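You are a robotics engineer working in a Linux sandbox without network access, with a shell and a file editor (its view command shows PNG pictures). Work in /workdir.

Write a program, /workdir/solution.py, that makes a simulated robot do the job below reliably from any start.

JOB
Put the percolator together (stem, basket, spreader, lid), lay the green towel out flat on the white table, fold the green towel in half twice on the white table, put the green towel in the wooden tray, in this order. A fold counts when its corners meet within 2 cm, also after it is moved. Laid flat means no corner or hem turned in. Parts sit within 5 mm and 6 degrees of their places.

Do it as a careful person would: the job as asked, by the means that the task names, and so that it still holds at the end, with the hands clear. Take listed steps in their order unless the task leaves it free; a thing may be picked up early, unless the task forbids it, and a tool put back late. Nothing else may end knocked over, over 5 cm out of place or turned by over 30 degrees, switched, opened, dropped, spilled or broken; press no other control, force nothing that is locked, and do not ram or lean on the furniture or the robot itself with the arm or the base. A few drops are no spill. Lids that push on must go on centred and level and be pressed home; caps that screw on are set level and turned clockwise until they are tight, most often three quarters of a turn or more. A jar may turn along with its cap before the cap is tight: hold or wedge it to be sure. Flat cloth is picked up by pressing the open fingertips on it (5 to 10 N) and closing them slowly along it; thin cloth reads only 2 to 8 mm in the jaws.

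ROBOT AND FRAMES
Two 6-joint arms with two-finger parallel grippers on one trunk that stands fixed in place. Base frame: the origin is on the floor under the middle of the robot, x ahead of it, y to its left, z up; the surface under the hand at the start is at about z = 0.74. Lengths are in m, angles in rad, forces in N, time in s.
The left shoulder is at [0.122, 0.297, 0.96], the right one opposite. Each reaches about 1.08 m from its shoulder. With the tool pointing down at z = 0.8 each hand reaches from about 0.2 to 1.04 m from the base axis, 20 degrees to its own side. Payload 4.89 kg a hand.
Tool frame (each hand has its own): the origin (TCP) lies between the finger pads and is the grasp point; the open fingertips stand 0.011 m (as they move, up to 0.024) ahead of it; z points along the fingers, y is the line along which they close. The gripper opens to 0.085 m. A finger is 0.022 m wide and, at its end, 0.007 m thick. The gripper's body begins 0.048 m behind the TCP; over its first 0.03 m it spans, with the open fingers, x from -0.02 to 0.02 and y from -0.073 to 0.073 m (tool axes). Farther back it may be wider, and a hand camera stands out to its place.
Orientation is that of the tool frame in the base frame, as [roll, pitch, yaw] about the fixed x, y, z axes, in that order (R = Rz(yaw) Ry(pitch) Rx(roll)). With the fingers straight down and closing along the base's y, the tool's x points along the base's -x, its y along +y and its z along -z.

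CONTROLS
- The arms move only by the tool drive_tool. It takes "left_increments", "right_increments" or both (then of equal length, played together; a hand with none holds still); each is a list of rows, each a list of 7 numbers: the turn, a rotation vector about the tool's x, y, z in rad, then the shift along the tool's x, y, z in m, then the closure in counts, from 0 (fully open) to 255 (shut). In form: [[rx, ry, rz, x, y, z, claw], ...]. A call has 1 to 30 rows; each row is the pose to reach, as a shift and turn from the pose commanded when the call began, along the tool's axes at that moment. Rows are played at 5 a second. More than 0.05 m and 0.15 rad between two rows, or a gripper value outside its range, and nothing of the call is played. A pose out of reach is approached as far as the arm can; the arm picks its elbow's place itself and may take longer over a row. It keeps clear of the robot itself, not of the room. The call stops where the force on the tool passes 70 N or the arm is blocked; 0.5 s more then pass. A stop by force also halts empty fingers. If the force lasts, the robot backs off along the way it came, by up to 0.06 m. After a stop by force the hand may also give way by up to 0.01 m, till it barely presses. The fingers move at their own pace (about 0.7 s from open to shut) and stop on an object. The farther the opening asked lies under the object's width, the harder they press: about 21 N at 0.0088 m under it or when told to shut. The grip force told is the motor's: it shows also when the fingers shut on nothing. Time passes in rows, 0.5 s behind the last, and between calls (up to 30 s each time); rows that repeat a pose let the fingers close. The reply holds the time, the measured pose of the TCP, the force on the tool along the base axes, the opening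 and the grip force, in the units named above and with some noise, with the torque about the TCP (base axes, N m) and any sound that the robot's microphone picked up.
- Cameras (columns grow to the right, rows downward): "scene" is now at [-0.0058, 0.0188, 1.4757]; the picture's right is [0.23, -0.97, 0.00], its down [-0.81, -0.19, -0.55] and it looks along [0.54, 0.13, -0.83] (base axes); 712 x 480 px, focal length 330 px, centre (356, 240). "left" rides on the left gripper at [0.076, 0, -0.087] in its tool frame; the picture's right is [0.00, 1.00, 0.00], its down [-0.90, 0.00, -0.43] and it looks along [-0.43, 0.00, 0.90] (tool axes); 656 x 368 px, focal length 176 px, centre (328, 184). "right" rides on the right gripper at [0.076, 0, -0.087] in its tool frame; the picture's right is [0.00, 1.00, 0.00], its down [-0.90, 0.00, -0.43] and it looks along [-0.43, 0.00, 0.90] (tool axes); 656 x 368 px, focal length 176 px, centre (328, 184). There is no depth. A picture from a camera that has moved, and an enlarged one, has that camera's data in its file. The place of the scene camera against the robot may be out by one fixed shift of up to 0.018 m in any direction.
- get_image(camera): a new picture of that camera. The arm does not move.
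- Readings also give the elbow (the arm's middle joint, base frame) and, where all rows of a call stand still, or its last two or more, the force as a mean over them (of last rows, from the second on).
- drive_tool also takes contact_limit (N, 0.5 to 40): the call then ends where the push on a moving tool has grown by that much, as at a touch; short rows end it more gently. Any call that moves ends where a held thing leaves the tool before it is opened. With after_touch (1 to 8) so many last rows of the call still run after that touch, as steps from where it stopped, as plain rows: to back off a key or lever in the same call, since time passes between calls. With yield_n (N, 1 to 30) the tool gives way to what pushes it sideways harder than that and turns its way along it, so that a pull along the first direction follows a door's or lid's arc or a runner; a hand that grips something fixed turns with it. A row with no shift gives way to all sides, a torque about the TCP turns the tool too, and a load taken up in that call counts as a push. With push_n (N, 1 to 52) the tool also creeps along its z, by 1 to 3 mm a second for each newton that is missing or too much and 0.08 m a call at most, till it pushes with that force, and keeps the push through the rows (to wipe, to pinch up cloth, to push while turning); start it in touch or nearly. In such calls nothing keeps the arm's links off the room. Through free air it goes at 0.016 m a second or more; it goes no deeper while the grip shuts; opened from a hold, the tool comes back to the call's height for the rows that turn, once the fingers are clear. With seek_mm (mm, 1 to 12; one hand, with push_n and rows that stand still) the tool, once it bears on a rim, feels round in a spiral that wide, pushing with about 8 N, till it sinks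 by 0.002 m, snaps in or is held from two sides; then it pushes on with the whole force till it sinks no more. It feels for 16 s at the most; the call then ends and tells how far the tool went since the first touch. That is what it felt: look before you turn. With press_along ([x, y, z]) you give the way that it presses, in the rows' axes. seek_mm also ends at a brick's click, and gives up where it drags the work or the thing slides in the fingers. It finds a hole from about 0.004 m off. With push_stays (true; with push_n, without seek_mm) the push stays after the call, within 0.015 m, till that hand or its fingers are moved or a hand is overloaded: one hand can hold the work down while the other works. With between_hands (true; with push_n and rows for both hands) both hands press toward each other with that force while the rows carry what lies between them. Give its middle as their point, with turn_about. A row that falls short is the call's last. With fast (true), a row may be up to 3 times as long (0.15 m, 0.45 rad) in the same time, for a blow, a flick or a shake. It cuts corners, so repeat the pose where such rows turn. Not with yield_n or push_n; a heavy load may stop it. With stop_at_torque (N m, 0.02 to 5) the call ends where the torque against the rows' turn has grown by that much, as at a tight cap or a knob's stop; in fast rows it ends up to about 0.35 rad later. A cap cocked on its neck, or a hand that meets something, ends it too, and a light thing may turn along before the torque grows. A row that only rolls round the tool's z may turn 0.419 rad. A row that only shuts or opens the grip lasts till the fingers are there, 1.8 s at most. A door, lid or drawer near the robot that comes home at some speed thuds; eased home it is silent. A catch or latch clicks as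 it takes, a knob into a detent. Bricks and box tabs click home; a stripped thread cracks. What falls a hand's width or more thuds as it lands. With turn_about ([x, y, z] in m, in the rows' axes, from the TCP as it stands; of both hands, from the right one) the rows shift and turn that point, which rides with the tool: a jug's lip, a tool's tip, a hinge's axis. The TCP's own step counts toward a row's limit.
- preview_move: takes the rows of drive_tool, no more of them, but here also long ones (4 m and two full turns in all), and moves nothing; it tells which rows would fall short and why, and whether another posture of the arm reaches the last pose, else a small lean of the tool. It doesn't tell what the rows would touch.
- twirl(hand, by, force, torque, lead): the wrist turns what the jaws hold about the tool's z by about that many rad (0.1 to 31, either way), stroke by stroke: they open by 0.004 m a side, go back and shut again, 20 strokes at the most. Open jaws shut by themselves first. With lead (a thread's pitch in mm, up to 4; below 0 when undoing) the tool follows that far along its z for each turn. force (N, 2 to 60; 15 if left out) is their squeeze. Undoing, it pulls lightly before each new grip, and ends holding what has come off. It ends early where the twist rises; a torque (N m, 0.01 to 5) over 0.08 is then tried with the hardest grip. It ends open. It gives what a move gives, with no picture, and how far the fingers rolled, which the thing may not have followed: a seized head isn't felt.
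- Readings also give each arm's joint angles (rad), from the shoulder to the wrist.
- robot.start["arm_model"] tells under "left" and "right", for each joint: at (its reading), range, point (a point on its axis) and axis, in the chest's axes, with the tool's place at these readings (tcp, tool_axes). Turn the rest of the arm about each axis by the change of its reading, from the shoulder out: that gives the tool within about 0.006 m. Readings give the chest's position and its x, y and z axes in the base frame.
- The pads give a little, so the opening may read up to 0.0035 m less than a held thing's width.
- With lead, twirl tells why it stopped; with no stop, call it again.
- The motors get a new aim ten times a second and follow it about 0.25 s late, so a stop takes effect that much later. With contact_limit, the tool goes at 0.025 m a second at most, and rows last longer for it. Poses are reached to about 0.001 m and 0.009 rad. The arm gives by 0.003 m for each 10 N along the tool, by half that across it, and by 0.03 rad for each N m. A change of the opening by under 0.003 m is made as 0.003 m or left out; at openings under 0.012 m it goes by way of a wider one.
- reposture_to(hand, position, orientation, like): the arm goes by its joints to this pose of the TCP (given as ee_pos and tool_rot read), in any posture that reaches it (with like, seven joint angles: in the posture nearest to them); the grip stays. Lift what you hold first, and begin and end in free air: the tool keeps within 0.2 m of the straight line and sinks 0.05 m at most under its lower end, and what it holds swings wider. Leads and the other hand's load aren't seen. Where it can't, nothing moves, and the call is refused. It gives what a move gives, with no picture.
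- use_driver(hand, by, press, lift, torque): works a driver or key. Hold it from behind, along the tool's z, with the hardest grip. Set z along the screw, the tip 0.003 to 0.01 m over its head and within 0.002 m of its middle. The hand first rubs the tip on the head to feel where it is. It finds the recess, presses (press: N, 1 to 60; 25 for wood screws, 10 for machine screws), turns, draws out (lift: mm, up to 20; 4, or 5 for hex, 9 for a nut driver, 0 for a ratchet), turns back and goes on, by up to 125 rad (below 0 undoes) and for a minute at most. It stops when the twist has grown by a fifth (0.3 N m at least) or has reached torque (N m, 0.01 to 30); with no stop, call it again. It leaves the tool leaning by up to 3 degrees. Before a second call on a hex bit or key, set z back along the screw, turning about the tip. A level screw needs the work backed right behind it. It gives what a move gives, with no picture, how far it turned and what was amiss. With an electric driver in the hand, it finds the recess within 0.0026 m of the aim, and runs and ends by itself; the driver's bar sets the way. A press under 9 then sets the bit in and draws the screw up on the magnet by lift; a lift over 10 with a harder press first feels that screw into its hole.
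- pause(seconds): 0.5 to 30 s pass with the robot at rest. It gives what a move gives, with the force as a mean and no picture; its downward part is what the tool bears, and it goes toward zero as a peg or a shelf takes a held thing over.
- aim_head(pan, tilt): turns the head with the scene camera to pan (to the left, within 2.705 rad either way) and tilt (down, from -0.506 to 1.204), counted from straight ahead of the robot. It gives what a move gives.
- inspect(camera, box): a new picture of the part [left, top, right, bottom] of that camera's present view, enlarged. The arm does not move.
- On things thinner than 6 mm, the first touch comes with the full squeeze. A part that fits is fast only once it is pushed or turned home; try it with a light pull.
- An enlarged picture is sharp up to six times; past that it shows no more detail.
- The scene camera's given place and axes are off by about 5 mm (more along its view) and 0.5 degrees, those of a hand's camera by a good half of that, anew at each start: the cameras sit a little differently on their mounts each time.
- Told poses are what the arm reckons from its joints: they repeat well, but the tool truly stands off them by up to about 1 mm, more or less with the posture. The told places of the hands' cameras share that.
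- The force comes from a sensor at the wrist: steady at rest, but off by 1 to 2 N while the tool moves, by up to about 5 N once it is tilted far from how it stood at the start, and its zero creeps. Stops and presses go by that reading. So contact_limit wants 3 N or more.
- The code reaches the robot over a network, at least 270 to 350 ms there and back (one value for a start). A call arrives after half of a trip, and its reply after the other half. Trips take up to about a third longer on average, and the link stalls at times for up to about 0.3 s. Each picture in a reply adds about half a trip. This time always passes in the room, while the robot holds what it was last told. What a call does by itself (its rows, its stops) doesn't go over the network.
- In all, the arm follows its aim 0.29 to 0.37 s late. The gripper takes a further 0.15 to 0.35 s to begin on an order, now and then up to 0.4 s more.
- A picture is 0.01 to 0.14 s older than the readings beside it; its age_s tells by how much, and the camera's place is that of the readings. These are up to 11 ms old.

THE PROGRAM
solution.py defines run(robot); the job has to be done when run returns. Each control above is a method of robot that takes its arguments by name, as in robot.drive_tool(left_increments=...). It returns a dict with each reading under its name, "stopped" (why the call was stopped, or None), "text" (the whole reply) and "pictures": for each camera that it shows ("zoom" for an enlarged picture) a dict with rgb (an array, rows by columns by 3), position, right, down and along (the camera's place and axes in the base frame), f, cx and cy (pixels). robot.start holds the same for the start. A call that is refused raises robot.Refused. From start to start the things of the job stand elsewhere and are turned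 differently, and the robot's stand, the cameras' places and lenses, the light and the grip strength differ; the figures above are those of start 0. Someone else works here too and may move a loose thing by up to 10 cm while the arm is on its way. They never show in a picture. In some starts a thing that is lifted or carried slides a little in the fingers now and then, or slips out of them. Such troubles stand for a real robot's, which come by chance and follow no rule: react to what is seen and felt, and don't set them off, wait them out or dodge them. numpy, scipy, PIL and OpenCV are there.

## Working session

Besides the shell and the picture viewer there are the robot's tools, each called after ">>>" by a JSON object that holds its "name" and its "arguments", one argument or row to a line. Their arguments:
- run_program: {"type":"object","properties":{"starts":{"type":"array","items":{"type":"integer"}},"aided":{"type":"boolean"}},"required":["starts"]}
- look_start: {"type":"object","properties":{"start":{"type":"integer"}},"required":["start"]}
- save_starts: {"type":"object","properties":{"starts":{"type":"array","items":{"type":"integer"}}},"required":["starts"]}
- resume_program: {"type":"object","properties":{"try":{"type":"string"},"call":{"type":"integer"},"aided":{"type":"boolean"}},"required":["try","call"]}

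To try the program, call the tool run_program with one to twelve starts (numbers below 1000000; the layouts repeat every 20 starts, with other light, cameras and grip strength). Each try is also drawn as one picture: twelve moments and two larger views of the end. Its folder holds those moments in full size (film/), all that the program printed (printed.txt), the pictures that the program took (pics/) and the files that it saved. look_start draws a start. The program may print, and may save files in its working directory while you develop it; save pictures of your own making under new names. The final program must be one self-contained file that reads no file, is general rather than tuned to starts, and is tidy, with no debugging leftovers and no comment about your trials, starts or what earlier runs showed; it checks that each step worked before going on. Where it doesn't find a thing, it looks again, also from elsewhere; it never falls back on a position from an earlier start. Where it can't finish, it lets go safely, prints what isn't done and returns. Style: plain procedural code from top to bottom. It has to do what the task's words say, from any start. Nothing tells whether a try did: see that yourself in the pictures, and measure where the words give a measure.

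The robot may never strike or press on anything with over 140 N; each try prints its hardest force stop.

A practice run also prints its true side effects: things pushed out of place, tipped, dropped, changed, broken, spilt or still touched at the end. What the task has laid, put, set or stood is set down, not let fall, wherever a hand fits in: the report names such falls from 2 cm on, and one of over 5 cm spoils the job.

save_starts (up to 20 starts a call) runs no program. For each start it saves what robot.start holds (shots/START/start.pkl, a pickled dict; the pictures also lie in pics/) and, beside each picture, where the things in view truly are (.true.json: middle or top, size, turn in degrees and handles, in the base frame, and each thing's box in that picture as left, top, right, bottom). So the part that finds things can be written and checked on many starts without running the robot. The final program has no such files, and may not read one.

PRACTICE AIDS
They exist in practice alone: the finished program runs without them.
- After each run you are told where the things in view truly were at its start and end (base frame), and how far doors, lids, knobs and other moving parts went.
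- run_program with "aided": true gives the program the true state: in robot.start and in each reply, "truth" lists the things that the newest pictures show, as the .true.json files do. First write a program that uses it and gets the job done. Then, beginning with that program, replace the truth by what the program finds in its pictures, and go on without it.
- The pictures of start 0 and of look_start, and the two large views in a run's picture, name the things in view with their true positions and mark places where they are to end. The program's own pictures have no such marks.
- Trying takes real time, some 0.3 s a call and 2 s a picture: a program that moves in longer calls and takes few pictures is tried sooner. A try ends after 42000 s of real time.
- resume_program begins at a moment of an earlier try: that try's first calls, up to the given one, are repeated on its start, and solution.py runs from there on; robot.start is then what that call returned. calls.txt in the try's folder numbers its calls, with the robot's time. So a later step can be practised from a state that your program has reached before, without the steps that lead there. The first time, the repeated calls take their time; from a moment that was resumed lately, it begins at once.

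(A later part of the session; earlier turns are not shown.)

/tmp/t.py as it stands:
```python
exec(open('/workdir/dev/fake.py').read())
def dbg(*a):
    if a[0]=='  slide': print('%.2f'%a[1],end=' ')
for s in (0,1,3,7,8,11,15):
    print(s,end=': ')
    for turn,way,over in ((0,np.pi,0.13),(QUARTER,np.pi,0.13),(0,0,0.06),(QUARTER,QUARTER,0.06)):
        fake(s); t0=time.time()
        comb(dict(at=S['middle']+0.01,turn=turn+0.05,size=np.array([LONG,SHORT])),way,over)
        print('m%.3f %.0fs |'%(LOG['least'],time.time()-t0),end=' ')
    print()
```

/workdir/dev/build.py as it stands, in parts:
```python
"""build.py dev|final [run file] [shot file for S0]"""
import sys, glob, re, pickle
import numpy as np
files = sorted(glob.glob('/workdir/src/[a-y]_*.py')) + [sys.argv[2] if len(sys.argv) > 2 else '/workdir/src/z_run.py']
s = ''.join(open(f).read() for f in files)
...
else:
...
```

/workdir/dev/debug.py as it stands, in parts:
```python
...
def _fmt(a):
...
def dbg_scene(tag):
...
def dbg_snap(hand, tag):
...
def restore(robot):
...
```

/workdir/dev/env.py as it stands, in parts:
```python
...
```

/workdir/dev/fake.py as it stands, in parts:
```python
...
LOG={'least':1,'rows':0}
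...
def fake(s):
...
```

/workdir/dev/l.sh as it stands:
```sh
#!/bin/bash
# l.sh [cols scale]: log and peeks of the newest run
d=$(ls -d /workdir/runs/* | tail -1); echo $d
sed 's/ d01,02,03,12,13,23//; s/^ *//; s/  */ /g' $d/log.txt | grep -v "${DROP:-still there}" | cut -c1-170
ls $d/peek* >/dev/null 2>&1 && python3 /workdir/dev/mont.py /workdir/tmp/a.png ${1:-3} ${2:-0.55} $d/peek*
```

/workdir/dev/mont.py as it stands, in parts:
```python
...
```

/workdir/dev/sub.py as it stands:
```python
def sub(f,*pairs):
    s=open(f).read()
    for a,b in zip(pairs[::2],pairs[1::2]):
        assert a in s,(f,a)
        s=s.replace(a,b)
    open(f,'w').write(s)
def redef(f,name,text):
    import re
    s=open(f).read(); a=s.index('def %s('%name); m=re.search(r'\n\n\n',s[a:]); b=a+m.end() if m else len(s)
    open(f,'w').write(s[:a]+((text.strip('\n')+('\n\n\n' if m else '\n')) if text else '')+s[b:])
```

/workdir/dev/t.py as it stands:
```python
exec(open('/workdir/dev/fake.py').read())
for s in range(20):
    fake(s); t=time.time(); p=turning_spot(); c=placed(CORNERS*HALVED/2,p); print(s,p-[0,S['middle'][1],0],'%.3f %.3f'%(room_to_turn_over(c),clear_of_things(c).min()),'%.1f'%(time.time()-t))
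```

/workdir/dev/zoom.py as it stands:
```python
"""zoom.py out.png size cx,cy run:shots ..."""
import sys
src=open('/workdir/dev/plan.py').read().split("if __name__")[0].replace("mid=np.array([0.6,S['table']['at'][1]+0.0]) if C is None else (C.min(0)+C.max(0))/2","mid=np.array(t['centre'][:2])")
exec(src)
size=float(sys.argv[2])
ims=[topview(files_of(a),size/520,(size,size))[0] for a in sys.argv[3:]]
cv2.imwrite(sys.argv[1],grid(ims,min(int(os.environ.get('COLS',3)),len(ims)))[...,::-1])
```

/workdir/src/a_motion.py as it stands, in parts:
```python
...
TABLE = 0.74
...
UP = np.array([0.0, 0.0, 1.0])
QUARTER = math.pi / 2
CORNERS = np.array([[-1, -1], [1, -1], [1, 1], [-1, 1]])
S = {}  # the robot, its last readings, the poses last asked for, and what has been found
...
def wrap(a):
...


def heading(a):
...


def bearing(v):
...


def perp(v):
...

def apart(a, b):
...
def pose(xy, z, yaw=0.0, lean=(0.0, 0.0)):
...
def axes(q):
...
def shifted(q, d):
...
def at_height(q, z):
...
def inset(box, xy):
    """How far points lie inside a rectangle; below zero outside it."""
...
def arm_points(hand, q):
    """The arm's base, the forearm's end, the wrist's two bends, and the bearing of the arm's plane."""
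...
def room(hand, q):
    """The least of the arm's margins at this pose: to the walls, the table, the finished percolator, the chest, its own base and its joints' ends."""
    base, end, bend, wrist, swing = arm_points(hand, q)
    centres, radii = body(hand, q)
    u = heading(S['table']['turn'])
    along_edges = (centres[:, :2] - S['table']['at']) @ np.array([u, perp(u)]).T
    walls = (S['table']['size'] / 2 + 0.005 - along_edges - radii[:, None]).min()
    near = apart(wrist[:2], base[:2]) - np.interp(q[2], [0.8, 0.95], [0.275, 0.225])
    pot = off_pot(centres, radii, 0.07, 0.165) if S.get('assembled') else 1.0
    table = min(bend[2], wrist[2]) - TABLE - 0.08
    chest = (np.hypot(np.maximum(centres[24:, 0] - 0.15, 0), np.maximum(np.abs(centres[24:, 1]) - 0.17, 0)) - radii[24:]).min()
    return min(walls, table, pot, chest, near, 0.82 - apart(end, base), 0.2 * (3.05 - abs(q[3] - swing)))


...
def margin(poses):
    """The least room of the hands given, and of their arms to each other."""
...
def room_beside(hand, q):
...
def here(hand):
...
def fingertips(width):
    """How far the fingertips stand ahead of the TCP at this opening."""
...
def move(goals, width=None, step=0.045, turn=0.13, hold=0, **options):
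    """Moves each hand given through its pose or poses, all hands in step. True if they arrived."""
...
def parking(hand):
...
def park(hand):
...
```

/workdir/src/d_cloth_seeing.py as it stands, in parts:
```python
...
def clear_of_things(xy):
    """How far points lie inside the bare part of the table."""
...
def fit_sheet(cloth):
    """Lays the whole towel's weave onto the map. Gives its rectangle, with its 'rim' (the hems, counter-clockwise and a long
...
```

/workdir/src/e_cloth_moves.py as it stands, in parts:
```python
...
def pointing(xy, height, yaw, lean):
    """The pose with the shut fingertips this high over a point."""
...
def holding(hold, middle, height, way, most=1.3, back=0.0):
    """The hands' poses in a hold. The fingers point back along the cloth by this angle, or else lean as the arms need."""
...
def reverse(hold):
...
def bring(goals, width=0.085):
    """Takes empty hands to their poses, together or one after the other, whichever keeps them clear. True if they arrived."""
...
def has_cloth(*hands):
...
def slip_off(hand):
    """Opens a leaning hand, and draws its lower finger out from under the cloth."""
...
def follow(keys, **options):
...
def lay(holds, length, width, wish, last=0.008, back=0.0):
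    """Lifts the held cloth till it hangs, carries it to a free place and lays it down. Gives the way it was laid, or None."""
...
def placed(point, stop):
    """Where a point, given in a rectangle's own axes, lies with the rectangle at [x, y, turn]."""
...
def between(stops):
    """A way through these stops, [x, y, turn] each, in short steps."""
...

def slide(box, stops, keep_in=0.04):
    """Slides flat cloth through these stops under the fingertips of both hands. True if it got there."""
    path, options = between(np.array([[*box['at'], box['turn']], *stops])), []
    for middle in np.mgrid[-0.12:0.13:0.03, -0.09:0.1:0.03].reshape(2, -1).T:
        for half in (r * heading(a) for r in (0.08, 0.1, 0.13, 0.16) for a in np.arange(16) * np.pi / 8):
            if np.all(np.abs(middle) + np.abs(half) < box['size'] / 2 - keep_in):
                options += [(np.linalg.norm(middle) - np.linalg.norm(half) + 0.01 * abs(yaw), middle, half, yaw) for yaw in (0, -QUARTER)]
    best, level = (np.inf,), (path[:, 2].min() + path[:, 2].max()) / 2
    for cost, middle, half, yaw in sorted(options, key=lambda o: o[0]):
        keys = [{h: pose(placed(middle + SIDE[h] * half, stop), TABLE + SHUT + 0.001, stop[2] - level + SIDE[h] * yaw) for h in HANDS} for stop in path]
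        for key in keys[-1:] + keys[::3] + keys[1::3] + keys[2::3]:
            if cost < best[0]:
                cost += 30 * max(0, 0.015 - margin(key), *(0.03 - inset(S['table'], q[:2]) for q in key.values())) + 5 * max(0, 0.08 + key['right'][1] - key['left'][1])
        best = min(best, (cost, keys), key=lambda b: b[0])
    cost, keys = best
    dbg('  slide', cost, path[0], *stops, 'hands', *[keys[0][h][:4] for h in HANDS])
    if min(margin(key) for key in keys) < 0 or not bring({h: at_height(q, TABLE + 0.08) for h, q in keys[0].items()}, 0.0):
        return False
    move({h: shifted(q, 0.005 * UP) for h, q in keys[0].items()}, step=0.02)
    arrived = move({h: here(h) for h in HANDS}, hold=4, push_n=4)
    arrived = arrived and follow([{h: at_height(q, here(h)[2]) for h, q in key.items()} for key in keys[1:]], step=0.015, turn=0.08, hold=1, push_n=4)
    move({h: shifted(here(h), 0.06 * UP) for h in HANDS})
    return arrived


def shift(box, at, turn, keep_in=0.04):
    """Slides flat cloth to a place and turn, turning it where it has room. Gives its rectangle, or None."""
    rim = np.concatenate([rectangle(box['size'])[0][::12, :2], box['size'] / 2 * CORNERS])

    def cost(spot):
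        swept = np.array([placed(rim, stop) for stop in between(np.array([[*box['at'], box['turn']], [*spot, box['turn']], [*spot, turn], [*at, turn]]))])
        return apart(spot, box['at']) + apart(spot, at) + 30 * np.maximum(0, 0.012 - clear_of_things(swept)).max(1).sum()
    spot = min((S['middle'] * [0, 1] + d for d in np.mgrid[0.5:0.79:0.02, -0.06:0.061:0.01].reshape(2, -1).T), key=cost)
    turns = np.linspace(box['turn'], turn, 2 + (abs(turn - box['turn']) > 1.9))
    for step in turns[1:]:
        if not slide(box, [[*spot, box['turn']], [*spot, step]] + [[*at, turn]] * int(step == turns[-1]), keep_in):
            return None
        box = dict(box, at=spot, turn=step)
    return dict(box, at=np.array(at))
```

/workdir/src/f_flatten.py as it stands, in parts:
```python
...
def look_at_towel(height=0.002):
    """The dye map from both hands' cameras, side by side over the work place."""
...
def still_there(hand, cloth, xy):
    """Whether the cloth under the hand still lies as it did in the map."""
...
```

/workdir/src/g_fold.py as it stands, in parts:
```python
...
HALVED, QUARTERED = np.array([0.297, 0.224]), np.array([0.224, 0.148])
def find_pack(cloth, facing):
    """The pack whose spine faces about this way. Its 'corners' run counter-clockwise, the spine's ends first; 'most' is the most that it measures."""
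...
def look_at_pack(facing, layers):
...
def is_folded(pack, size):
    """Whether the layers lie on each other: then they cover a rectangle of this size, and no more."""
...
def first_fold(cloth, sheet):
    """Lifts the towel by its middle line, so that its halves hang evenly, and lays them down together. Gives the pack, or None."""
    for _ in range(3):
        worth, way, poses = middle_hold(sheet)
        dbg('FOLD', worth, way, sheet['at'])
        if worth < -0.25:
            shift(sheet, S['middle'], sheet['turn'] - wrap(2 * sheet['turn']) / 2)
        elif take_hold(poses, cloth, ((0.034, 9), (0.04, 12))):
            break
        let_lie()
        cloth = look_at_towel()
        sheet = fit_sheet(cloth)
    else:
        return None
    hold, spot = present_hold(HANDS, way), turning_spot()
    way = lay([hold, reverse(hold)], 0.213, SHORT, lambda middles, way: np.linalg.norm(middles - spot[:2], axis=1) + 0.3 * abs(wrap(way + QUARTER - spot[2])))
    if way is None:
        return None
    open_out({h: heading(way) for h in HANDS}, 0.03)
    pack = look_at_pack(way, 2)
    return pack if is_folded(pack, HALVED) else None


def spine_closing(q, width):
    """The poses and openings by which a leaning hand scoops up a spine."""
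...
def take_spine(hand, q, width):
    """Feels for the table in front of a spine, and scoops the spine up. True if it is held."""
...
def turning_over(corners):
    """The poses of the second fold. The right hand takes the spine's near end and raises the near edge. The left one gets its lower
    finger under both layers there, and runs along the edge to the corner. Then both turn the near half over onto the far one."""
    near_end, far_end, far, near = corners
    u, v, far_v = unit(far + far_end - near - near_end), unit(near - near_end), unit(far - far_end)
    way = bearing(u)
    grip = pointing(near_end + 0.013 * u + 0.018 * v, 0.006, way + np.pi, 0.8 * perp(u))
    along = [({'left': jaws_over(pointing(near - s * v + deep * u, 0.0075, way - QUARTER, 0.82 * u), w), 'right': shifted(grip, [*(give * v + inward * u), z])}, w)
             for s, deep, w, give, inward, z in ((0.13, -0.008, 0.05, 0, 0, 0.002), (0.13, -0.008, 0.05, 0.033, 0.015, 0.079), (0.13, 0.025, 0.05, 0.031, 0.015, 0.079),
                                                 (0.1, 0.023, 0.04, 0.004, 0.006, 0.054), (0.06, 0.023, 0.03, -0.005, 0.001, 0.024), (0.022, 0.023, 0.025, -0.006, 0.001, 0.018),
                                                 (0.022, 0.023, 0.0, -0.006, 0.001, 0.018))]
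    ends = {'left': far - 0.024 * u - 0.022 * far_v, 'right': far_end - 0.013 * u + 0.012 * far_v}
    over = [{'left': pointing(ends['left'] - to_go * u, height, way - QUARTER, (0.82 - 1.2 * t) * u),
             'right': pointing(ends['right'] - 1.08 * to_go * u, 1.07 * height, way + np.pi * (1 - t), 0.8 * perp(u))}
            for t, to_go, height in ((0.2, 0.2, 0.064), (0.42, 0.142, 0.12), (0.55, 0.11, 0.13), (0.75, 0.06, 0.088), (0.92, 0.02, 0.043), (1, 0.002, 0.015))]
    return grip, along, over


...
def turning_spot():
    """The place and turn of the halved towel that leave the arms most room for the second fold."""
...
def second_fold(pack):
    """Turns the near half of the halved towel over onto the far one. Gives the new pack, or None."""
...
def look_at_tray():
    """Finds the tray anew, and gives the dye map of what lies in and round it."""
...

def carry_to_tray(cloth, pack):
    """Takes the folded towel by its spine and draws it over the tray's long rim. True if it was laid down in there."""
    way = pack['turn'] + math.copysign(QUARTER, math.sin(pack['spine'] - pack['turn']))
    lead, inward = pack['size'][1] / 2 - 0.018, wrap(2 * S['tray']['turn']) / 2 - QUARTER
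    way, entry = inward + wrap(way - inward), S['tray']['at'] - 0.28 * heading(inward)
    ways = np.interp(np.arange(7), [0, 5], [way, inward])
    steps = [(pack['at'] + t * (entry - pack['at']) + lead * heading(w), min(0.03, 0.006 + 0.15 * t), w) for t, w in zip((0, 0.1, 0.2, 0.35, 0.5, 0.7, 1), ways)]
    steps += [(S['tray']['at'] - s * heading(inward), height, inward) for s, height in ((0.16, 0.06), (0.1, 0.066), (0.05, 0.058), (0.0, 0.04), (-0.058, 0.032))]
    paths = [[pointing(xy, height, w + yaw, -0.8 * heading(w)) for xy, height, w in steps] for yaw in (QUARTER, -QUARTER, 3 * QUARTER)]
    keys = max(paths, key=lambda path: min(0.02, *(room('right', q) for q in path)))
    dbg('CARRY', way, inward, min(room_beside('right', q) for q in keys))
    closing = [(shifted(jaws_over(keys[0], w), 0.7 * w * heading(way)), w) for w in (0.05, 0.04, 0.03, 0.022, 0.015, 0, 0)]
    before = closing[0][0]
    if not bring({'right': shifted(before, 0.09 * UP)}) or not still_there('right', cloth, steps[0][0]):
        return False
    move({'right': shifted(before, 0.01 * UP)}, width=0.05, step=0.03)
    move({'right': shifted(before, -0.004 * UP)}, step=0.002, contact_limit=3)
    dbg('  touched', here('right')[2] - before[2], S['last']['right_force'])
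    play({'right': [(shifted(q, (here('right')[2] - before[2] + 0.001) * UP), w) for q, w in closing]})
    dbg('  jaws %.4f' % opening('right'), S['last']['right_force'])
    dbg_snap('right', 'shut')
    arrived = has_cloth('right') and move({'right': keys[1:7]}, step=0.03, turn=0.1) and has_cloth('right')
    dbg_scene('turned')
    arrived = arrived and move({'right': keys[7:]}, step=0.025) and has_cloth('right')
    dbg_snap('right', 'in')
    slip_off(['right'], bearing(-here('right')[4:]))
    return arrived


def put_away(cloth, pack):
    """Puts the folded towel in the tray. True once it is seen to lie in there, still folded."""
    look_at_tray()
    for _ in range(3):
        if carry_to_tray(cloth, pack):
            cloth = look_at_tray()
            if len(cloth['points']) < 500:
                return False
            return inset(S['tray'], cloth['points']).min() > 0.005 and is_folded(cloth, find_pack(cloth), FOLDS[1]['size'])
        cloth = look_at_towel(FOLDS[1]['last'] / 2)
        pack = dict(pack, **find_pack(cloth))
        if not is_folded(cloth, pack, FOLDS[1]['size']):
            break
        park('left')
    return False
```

View /workdir/tmp/b.png

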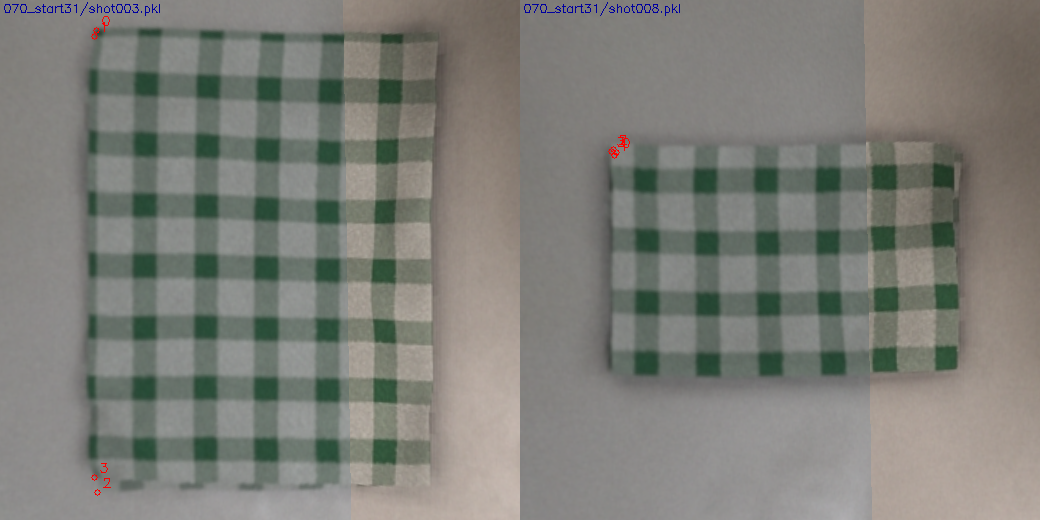

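```bash
cd /workdir; python3 - <<'EOF'
exec(open('/workdir/dev/sub.py').read())
f='/workdir/src/g_fold.py'
sub('/workdir/src/a_motion.py',
"    return min(walls, table, pot, chest, near, 0.82 - apart(end, base), 0.2 * (3.05 - abs(q[3] - swing)))",
"    roll = q[3] - swing + wrap(bearing((bend - wrist) @ axes(q)) - q[3] + swing)\n    return min(walls, table, pot, chest, near, 0.82 - apart(end, base), 0.2 * (3.05 - abs(roll)))")
sub(f,"""    grip = pointing(near_end + 0.013 * u + 0.018 * v, 0.006, way + np.pi, 0.8 * perp(u))
""","""    grip = pointing(near_end + 0.013 * u + 0.018 * v, 0.006, way, 0.8 * perp(u))
    grip[3] += np.pi * (way < arm_points('right', grip)[4])
""","way + np.pi * (1 - t), 0.8 * perp(u))}","grip[3] - np.pi * t, 0.8 * perp(u))}")
redef(f,'carry_to_tray','''
def carry_to_tray(pack, inward):
    """Takes the folded towel by its spine and draws it over the tray's long rim. True if it was laid down in there."""
    way = inward + wrap(pack['turn'] - QUARTER - inward)
    spine, entry = pack['corners'][:2].mean(0) - 0.018 * heading(way), S['tray']['at'] - 0.19 * heading(inward)
    steps = [(spine, 0.006, way), (spine + 0.1 * (entry - spine), 0.025, way), (entry, 0.045, inward)]
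    steps += [(S['tray']['at'] - s * heading(inward), height, inward) for s, height in ((0.16, 0.06), (0.1, 0.066), (0.05, 0.058), (0.0, 0.04), (-0.064, 0.032))]
    paths = [[pointing(xy, height, w + yaw, -0.8 * heading(w)) for xy, height, w in steps] for yaw in (QUARTER, -QUARTER, 3 * QUARTER)]
    keys = max(paths, key=lambda path: min(0.02, *(room('right', q) for q in path)))
    dbg('CARRY', way, inward, min(room_beside('right', q) for q in keys))
    if not (bring({'left': parking('left'), 'right': shifted(spine_closing(keys[0], 0.043)[0][0], 0.09 * UP)}) and still_there('right', pack['cloth'], spine)):
        return False
    arrived = take_spine('right', keys[0], 0.043)
    dbg_snap('right', 'shut')
    arrived = arrived and move({'right': keys[1:]}, step=0.02, turn=0.1) and has_cloth('right')
    dbg_snap('right', 'in')
    slip_off('right')
    return arrived
''')
redef(f,'put_away','''
def put_away(pack):
    """Puts the folded towel in the tray. True once it is seen to lie in there, still folded."""
    look_at_tray()
    for _ in range(5):
        inward = wrap(2 * S['tray']['turn']) / 2 - QUARTER
        spot, turn = S['tray']['at'] - 0.32 * heading(inward), wrap(inward + QUARTER - pack['turn'])
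        if abs(turn) > 0.2 or apart(spot, pack['at']) > 0.04:
            shift(pack, spot, pack['turn'] + turn, 0.03)
        elif carry_to_tray(pack, inward):
            cloth = look_at_tray()
            return len(cloth['points']) > 500 and is_folded(find_pack(cloth, inward), QUARTERED) and inset(S['tray'], cloth['points']).min() > 0.005
        pack = look_at_pack(inward, 4)
        if not is_folded(pack, QUARTERED):
            break
    return False
''')
EOF
cat > dev/r2.py <<'EOF'


def run(robot):
    restore(robot)
    cloth = look_at_towel()
    pack = first_fold(cloth, fit_sheet(cloth))
    pack = pack and second_fold(pack)
    dbg('RESULT', pack and put_away(pack))
EOF
cat >> dev/t.py <<'EOF'
for q in (pose((0.5,-0.1),0.8,1.0),pose((0.5,-0.1),0.8,1.0,(0.5,0.5))):
    base, end, bend, wrist, swing = arm_points('right', q); print(q[3]-swing, bearing((bend - wrist) @ axes(q)))
EOF
python3 dev/t.py; python3 dev/build.py dev dev/r2.py runs/047_start31/shot027.pkl
```

```text
0 [ 0.64 -0.04  0.  ] 0.038 0.150 1.0
1 [0.64   0.     0.2618] 0.051 0.154 0.7
2 [ 0.66   -0.06    0.2618] 0.044 0.082 1.0
3 [ 0.64 -0.06  0.  ] 0.037 0.099 0.7
4 [ 0.64   -0.06    0.2618] 0.050 0.103 0.8
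5 [ 0.66   -0.06    0.2618] 0.046 0.102 0.8
6 [ 0.64 -0.06  0.  ] 0.038 0.096 1.0
7 [ 0.64 -0.02  0.  ] 0.038 0.168 0.8
8 [ 0.64 -0.06  0.  ] 0.037 0.075 0.6
9 [ 0.64   -0.06    0.2618] 0.051 0.090 0.9
10 [0.64 0.   0.  ] 0.038 0.126 0.7
11 [ 0.66   -0.04    0.2618] 0.050 0.132 0.7
12 [ 0.66   -0.04    0.2618] 0.051 0.108 0.7
13 [ 0.64 -0.02  0.  ] 0.038 0.136 1.1
14 [ 0.64   -0.04    0.2618] 0.051 0.121 0.7
15 [ 0.66   -0.06    0.2618] 0.049 0.104 0.9
16 [ 0.66   -0.06    0.2618] 0.045 0.081 1.0
17 [ 0.66   -0.06    0.2618] 0.045 0.127 1.1
18 [0.66   0.     0.2618] 0.051 0.113 1.4
19 [ 0.64   -0.04    0.2618] 0.051 0.089 1.4
0.6187340018708114 0.6187340018708113
0.7834418089174425 0.6670269507700657
1680 lines
```

```bash
cd /workdir; cat > dev/t.py <<'EOF'
exec(open('/workdir/dev/fake.py').read())
OUT=[]
def dbg(*a): OUT.append(' '.join(_fmt(x) for x in a[:4] if not isinstance(x,np.ndarray)))
def still_there(*a): return True
def has_cloth(*a): return True
def dbg_snap(*a): pass
def dbg_pinched(*a): pass
S['last']={'right_force':0}
for s in range(20):
    fake(s); p=turning_spot(); OUT.clear()
    pack={'at':p[:2]+0.074*heading(p[2]),'turn':p[2]-QUARTER,'size':QUARTERED}
    inward = wrap(2 * S['tray']['turn']) / 2 - QUARTER
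    spot, turn = S['tray']['at'] - 0.32 * heading(inward), wrap(inward + QUARTER - pack['turn'])
    r=shift(pack, spot, pack['turn'] + turn, 0.03)
    m1=LOG['least']
    fake(s)
    pack.update(at=spot,turn=pack['turn']+turn,cloth=None); pack['corners']=placed(CORNERS*QUARTERED/2,np.array([*spot,pack['turn']]))
    ok=carry_to_tray(pack,inward)
    print(s,bool(r),'%.3f'%m1,[o[:14] for o in OUT if 'slide' in o],[o for o in OUT if 'CARRY' in o],ok,'%.3f'%LOG['least'],'%.3f'%clear_of_things(pack['corners']).min())
EOF
python3 dev/t.py
```

```text
0 False 1.000 ['  slide 4.680 '] ['CARRY -1.274 -1.274 0.112'] True 0.109 0.067
1 True 0.000 ['  slide 1.883 '] ['CARRY -1.571 -1.571 0.112'] True 0.047 0.134
2 True 0.006 ['  slide 1.816 '] ['CARRY -1.466 -1.466 0.112'] True 0.109 0.080
3 True 0.036 ['  slide -0.064'] ['CARRY -2.025 -2.025 0.058'] True 0.055 0.133
4 False 1.000 ['  slide 4.778 '] ['CARRY -1.379 -1.379 0.112'] True 0.097 0.047
5 True 0.002 ['  slide 2.883 '] ['CARRY -1.431 -1.431 0.112'] True 0.109 0.120
6 True 0.051 ['  slide -0.064'] ['CARRY -2.007 -2.007 0.060'] True 0.057 0.134
7 True 0.012 ['  slide 1.075 '] ['CARRY -1.449 -1.449 0.108'] True 0.105 0.079
8 True 0.009 ['  slide 1.652 '] ['CARRY -1.379 -1.379 0.101'] True 0.066 0.009
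9 True 0.006 ['  slide 1.230 '] ['CARRY -1.588 -1.588 0.112'] True 0.097 0.134
10 True 0.043 ['  slide -0.064'] ['CARRY -1.990 -1.990 0.068'] True 0.065 0.133
11 True 0.020 ['  slide -0.080'] ['CARRY -1.833 -1.833 0.089'] True 0.086 0.134
12 True 0.025 ['  slide -0.056'] ['CARRY -1.693 -1.693 0.097'] True 0.094 0.134
13 True 0.002 ['  slide 3.218 '] ['CARRY -1.361 -1.361 0.112'] True 0.109 0.080
14 False 1.000 ['  slide 6.156 '] ['CARRY -1.344 -1.344 0.112'] True 0.047 0.075
15 False 1.000 ['  slide 11.847'] ['CARRY -1.117 -1.117 0.112'] True 0.097 0.008
16 True 0.022 ['  slide -0.080'] ['CARRY -1.763 -1.763 0.088'] True 0.085 0.133
17 False 1.000 ['  slide 9.095 '] ['CARRY -1.204 -1.204 0.112'] True 0.109 0.049
18 False 1.000 ['  slide 5.438 '] ['CARRY -1.309 -1.309 0.112'] True 0.047 0.102
19 True 0.021 ['  slide -0.080'] ['CARRY -1.780 -1.780 0.097'] True 0.047 0.134
```

>>> {"name": "resume_program", "arguments": {
  "try": "050_start31",
  "call": 139,
  "aided": true
}}

```text
start 31: the program ran to its end; ended at 474 s after 67 calls; force stops 0; side effects: none; picture: runs/071_start31/film.png
truly, at the start (base frame, m): pump stem middle [0.588, 0.564, 0.811], turned 146.0 degrees; coffee basket middle [0.442, 0.565, 0.769], turned -5.0 degrees; spreader disc middle [0.322, 0.584, 0.755], turned 170.0 degrees; percolator lid middle [0.329, 0.338, 0.767], turned 93.0 degrees; green towel middle [0.491, 0.155, 0.757], its own corners [[0.467, 0.282, 0.741], [0.403, 0.184, 0.741], [0.571, 0.094, 0.741], [0.537, 0.273, 0.741]], 31% lying open; white table top [0.625, 0.045, 0.74], turned -90.0 degrees; linen tray top [0.472, -0.373, 0.745], turned -104.0 degrees; percolator pot middle [0.495, 0.385, 0.814], turned -90.0 degrees; draining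 board middle [0.425, 0.445, 0.744], turned -90.0 degrees
truly, at the end (base frame, m): pump stem middle [0.588, 0.564, 0.811], turned 146.0 degrees; coffee basket middle [0.442, 0.565, 0.769], turned -5.0 degrees; spreader disc middle [0.322, 0.584, 0.755], turned 170.0 degrees; percolator lid middle [0.329, 0.338, 0.767], turned 93.0 degrees; green towel middle [0.472, -0.37, 0.748], its own corners [[0.383, -0.279, 0.753], [0.384, -0.271, 0.748], [0.386, -0.271, 0.746], [0.398, -0.293, 0.747]], 26% lying open; white table top [0.625, 0.045, 0.74], turned -90.0 degrees; linen tray top [0.472, -0.373, 0.745], turned -104.0 degrees; percolator pot middle [0.495, 0.385, 0.814], turned -90.0 degrees; draining board middle [0.425, 0.445, 0.744], turned -90.0 degrees; wooden tray middle [0.472, -0.373, 0.754], turned -104.0 degrees
```

```bash
cd /workdir; DROP='still there\|stopped: stopped in row' dev/l.sh 4 0.6
```

```text
/workdir/runs/071_start31
6 313 sheet c1: 2 z 3 b0.05 h0.04 s 5 | c0: 1 z 3 b0.02 h0.11 s15 | c3: 4 z 1 b0.19 h0.09 s 7 | c2: 3 z 1 b0.00 h0.03 s15 | 0.980 0.750
6 313 FOLD -0.083 0.060 [0.5284 0.0426]
13 336 pinched (left [ 0.5225 0.1551 0.766 -1.5106] 0.0023 6) (right [ 0.5347 -0.0705 0.7654 1.631 ] 0.0027 5)
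14 338 pinched (left [ 0.5218 0.1551 0.7744 -1.5106] 0.0023 6) (right [ 0.5335 -0.0709 0.7727 1.631 ] 0.0023 5)
14 338 lay 0.055 end [ 0.7 -0.1] way -1.309 margin 0.032
16 344 peek01 hanging [[488,143,763],[480,190,759],[763,244,762],[739,248,768]] open 0.080 top 0.989 (47 292 272 288 265 25)
18 350 peek02 laid [[502,62,741],[505,68,745],[791,145,741],[774,123,744]] open 0.500 top 0.763 (7 300 278 296 274 27)
25 365 pack #6 [298. 299. 227. 225.] fill 0.975
25 365 truth [[502,62,741],[505,69,745],[791,145,741],[774,123,744]] open 0.510 top 0.753 (8 300 278 295 274 27)
25 365 TURN OVER 0.033 [ 0.6759 -0.0043] 0.269
29 378 touched -0.002 (-0.700 1.900 1.800)
30 380 pinched (right [ 0.5749 -0.1481 0.7618 0.2692] 0.0021 26)
32 388 pinched (left [ 0.5125 0.0444 0.7641 -1.3016] 0.0027 24) (right [ 0.5775 -0.1536 0.7809 0.2692] 0.0021 26)
33 388 peek03 shut [[510,67,761],[509,69,763],[789,147,741],[771,124,744]] open 0.500 top 0.767 (3 290 267 291 268 29)
35 396 peek04 down [[771,140,774],[771,142,773],[790,146,741],[772,124,742]] open 0.260 top 0.776 (2 38 35 37 35 28)
42 411 pack #11 [226. 229. 148. 148.] fill 0.949
42 411 truth [[786,144,747],[788,147,742],[790,146,741],[772,124,742]] open 0.260 top 0.754 (6 7 24 2 28 28)
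45 421 tray 0.949 [ 0.003 -0.003] 0.000
45 421 slide -0.080 [ 0.7497 0.0177 -1.2815] (0.680 -0.011 -1.282) (0.680 -0.011 -0.262) (0.557 -0.064 -0.262) hands [ 0.7579 0.0973 0.7653 -0.5099] [ 0.7414 -0.0619 0.76
54 444 pack #14 [225. 227. 148. 147.] fill 0.951
54 444 truth [[471,32,747],[469,36,742],[470,36,741],[481,10,742]] open 0.260 top 0.754 (6 7 24 1 28 28)
54 444 CARRY -1.842 -1.833 0.088
58 456 touched -0.002 (-1.300 1.800 1.100)
59 458 pinched (right [ 0.5397 -0.1355 0.7618 -0.2712] 0.0032 26)
60 458 peek05 shut [[470,38,746],[468,41,742],[470,42,741],[480,16,742]] open 0.260 top 0.754 (5 6 24 2 27 27)
62 464 peek06 in [[383,-279,753],[384,-272,748],[385,-271,746],[398,-294,747]] open 0.260 top 0.777 (8 10 22 2 26 26)
67 474 tray 0.709 [0. 0.003] 0.000
67 474 pack #18 [223. 226. 149. 147.] fill 0.952
67 474 truth [[383,-279,753],[384,-271,748],[386,-271,746],[398,-293,747]] open 0.260 top 0.758 (9 11 21 2 26 25)
67 474 RESULT True
67 474 real time 437
```

```bash
cd /workdir; python3 dev/zoom.py tmp/b.png 0.4 071_31:5+6 071_31:10+11; python3 dev/plan.py tmp/c.png 071_31:1+2; python3 - <<'EOF'
import cv2,numpy as np
a=cv2.imread('/workdir/tmp/b.png'); c=cv2.resize(cv2.imread('/workdir/tmp/c.png'),(520,520))
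p=[cv2.resize(cv2.imread('/workdir/runs/071_start31/'+n),(780,526)) for n in ('peek01_hanging.png','peek02_laid.png')]
cv2.imwrite('/workdir/tmp/b.png',np.vstack([np.hstack([c,a]),np.hstack(p)]))
EOF
```

```text
(no output)
```

View /workdir/tmp/b.png

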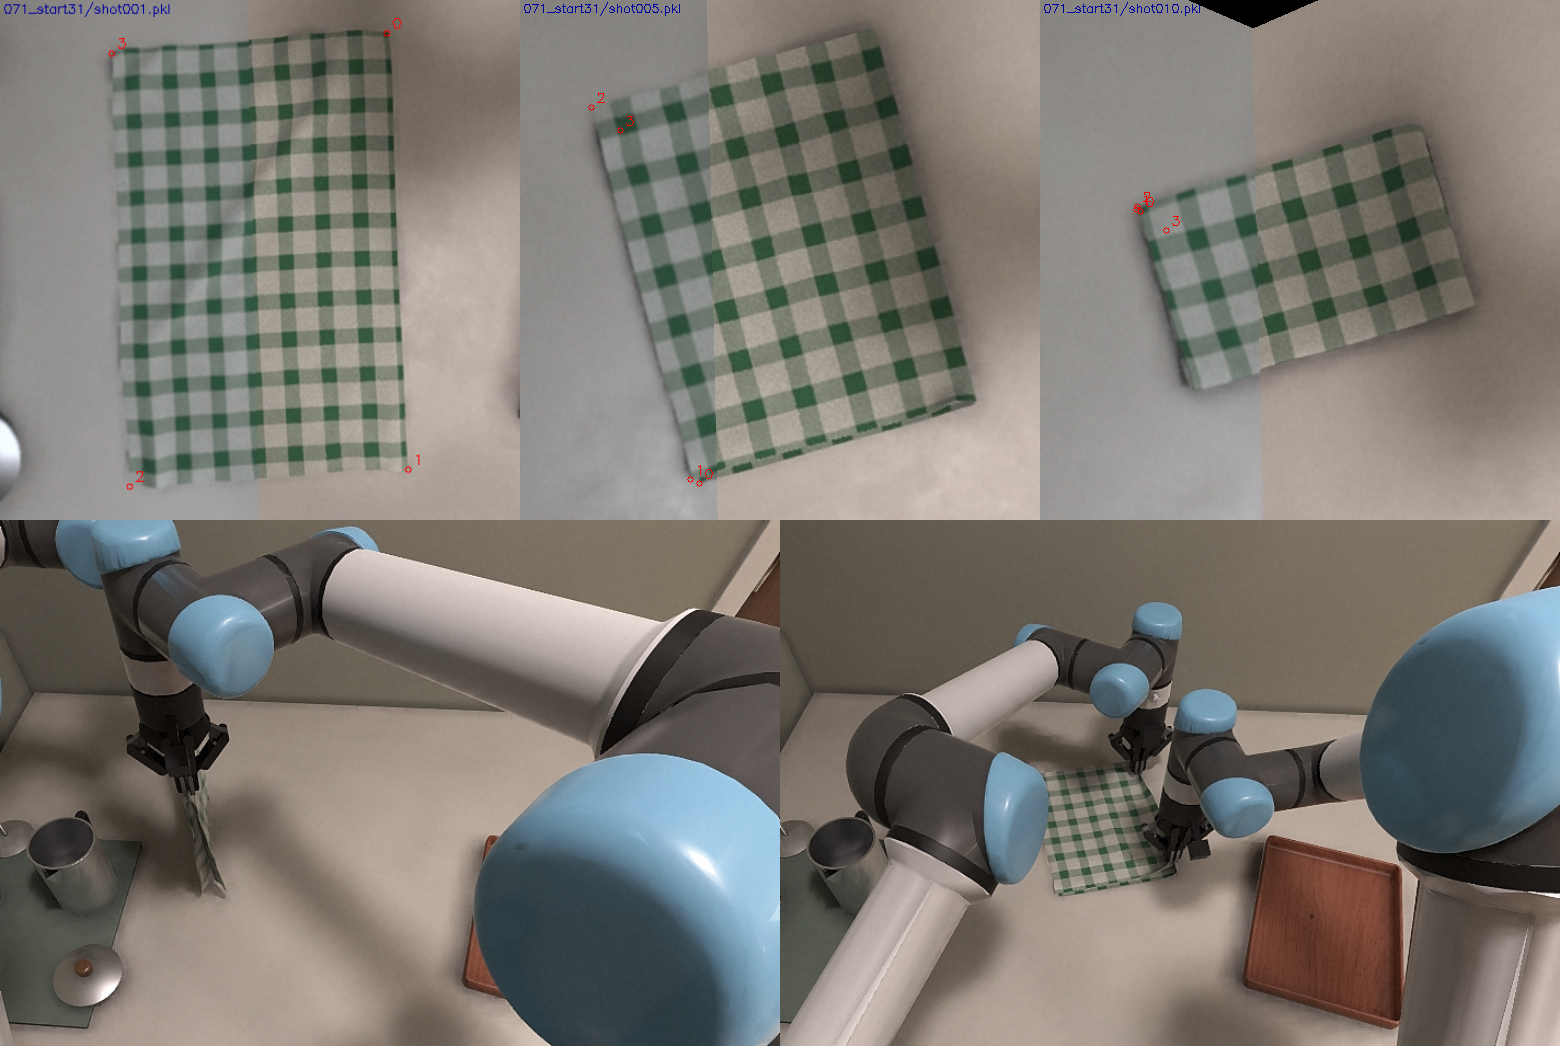

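```bash
cd /workdir; python3 - <<'EOF'
exec(open('/workdir/dev/sub.py').read())
f='/workdir/src/g_fold.py'; e='/workdir/src/e_cloth_moves.py'
sub(f,"    way = lay([hold, reverse(hold)], 0.213,","    move(holding(hold, hold['middle'], 0.24, way), step=0.025)\n    dbg_scene('lifted')\n    way = lay([hold, reverse(hold)], 0.213,",
"            shift(pack, spot, pack['turn'] + turn, 0.03)\n","            swivel(pack, spot, turn)\n",
"def carry_to_tray(",'''def swivel(pack, to, turn):
    """Slides and turns the folded towel under the right hand's open fingers."""
    stops = between(np.array([[*pack['at'], pack['turn']], [*to, pack['turn'] + turn]]))
    paths = [[pose(stop[:2], TABLE + fingertips(0.085) + 0.005, stop[2] + yaw) for stop in stops] for yaw in QUARTER * np.arange(-7, 8, 2)]
    park('left')
    push_along([{'right': q} for q in max(paths, key=lambda path: min(room('right', q) for q in path))], 0.085)


def carry_to_tray(''',"S['tray']['at'] - 0.32 * heading(inward)","S['tray']['at'] - 0.31 * heading(inward)")
s=open(e).read()
a=s.index("    if min(margin(key) for key in keys) < 0 or not bring({h: at_height(q, TABLE + 0.08)"); b=s.index("def shift(")
s=s[:a]+"    return push_along(keys, 0.0)\n\n\n"+s[b:]
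s=s.replace("def slide(",'''def push_along(keys, width):
    """Presses the fingertips lightly on the cloth and takes it along through these poses. True if they got there."""
    if min(margin(key) for key in keys) < 0 or not bring({h: at_height(q, TABLE + 0.08) for h, q in keys[0].items()}, width):
        return False
    move({h: shifted(q, 0.005 * UP) for h, q in keys[0].items()}, step=0.02)
    arrived = move({h: here(h) for h in keys[0]}, hold=4, push_n=4)
    arrived = arrived and follow([{h: at_height(q, here(h)[2]) for h, q in key.items()} for key in keys[1:]], step=0.015, turn=0.08, hold=1, push_n=4)
    move({h: shifted(here(h), 0.06 * UP) for h in keys[0]})
    return arrived


def slide(''')
open(e,'w').write(s)
EOF
cat > dev/r3.py <<'EOF'


def run(robot):
    restore(robot)
    dbg('RESULT', put_away(look_at_pack(np.pi, 4)))
EOF
python3 - <<'EOF'
s=open('/workdir/dev/t.py').read().replace("r=shift(pack, spot, pack['turn'] + turn, 0.03)","r=swivel(pack,spot,turn) or LOG['rows']>30").replace('0.32','0.31')
open('/workdir/dev/t.py','w').write(s)
EOF
python3 dev/t.py | awk '{printf "%s %s %s %s %s %s; ", $1,$2,$3,$8,$10,$11}'; python3 dev/build.py dev dev/r3.py runs/047_start31/shot027.pkl
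```

```text
0 True 0.075 0.112'] 0.109 0.070; 1 True 0.047 0.112'] 0.047 0.123; 2 True 0.104 0.112'] 0.109 0.081; 3 True 0.057 0.059'] 0.056 0.123; 4 True 0.097 0.112'] 0.097 0.049; 5 True 0.106 0.112'] 0.109 0.122; 6 True 0.084 0.061'] 0.058 0.123; 7 True 0.081 0.110'] 0.107 0.080; 8 True 0.052 0.102'] 0.067 0.011; 9 True 0.097 0.112'] 0.097 0.123; 10 True 0.076 0.068'] 0.065 0.123; 11 True 0.097 0.091'] 0.088 0.123; 12 True 0.097 0.100'] 0.097 0.124; 13 True 0.080 0.112'] 0.109 0.082; 14 True 0.047 0.112'] 0.047 0.077; 15 True 0.097 0.112'] 0.097 0.012; 16 True 0.104 0.089'] 0.086 0.123; 17 True 0.104 0.112'] 0.109 0.053; 18 True 0.047 0.112'] 0.047 0.104; 19 True 0.047 0.099'] 0.047 0.124; 1692 lines
```

>>> {"name": "resume_program", "arguments": {
  "try": "071_start31",
  "call": 181,
  "aided": true
}}

```text
start 31: the program ran to its end; ended at 483 s after 32 calls; force stops 0; side effects: none; picture: runs/072_start31/film.png
truly, at the start (base frame, m): pump stem middle [0.588, 0.564, 0.811], turned 146.0 degrees; coffee basket middle [0.442, 0.565, 0.769], turned -5.0 degrees; spreader disc middle [0.322, 0.584, 0.755], turned 170.0 degrees; percolator lid middle [0.329, 0.338, 0.767], turned 93.0 degrees; green towel middle [0.491, 0.155, 0.757], its own corners [[0.467, 0.282, 0.741], [0.403, 0.184, 0.741], [0.571, 0.094, 0.741], [0.537, 0.273, 0.741]], 31% lying open; white table top [0.625, 0.045, 0.74], turned -90.0 degrees; linen tray top [0.472, -0.373, 0.745], turned -104.0 degrees; percolator pot middle [0.495, 0.385, 0.814], turned -90.0 degrees; draining board middle [0.425, 0.445, 0.744], turned -90.0 degrees
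truly, at the end (base frame, m): pump stem middle [0.588, 0.564, 0.811], turned 146.0 degrees; coffee basket middle [0.442, 0.565, 0.769], turned -5.0 degrees; spreader disc middle [0.322, 0.584, 0.755], turned 170.0 degrees; percolator lid middle [0.329, 0.338, 0.767], turned 93.0 degrees; green towel middle [0.471, -0.37, 0.748], its own corners [[0.381, -0.28, 0.753], [0.382, -0.272, 0.748], [0.384, -0.271, 0.746], [0.396, -0.294, 0.747]], 26% lying open; white table top [0.625, 0.045, 0.74], turned -90.0 degrees; linen tray top [0.472, -0.373, 0.745], turned -104.0 degrees; percolator pot middle [0.495, 0.385, 0.814], turned -90.0 degrees; draining board middle [0.425, 0.445, 0.744], turned -90.0 degrees; wooden tray middle [0.472, -0.373, 0.754], turned -104.0 degrees
```

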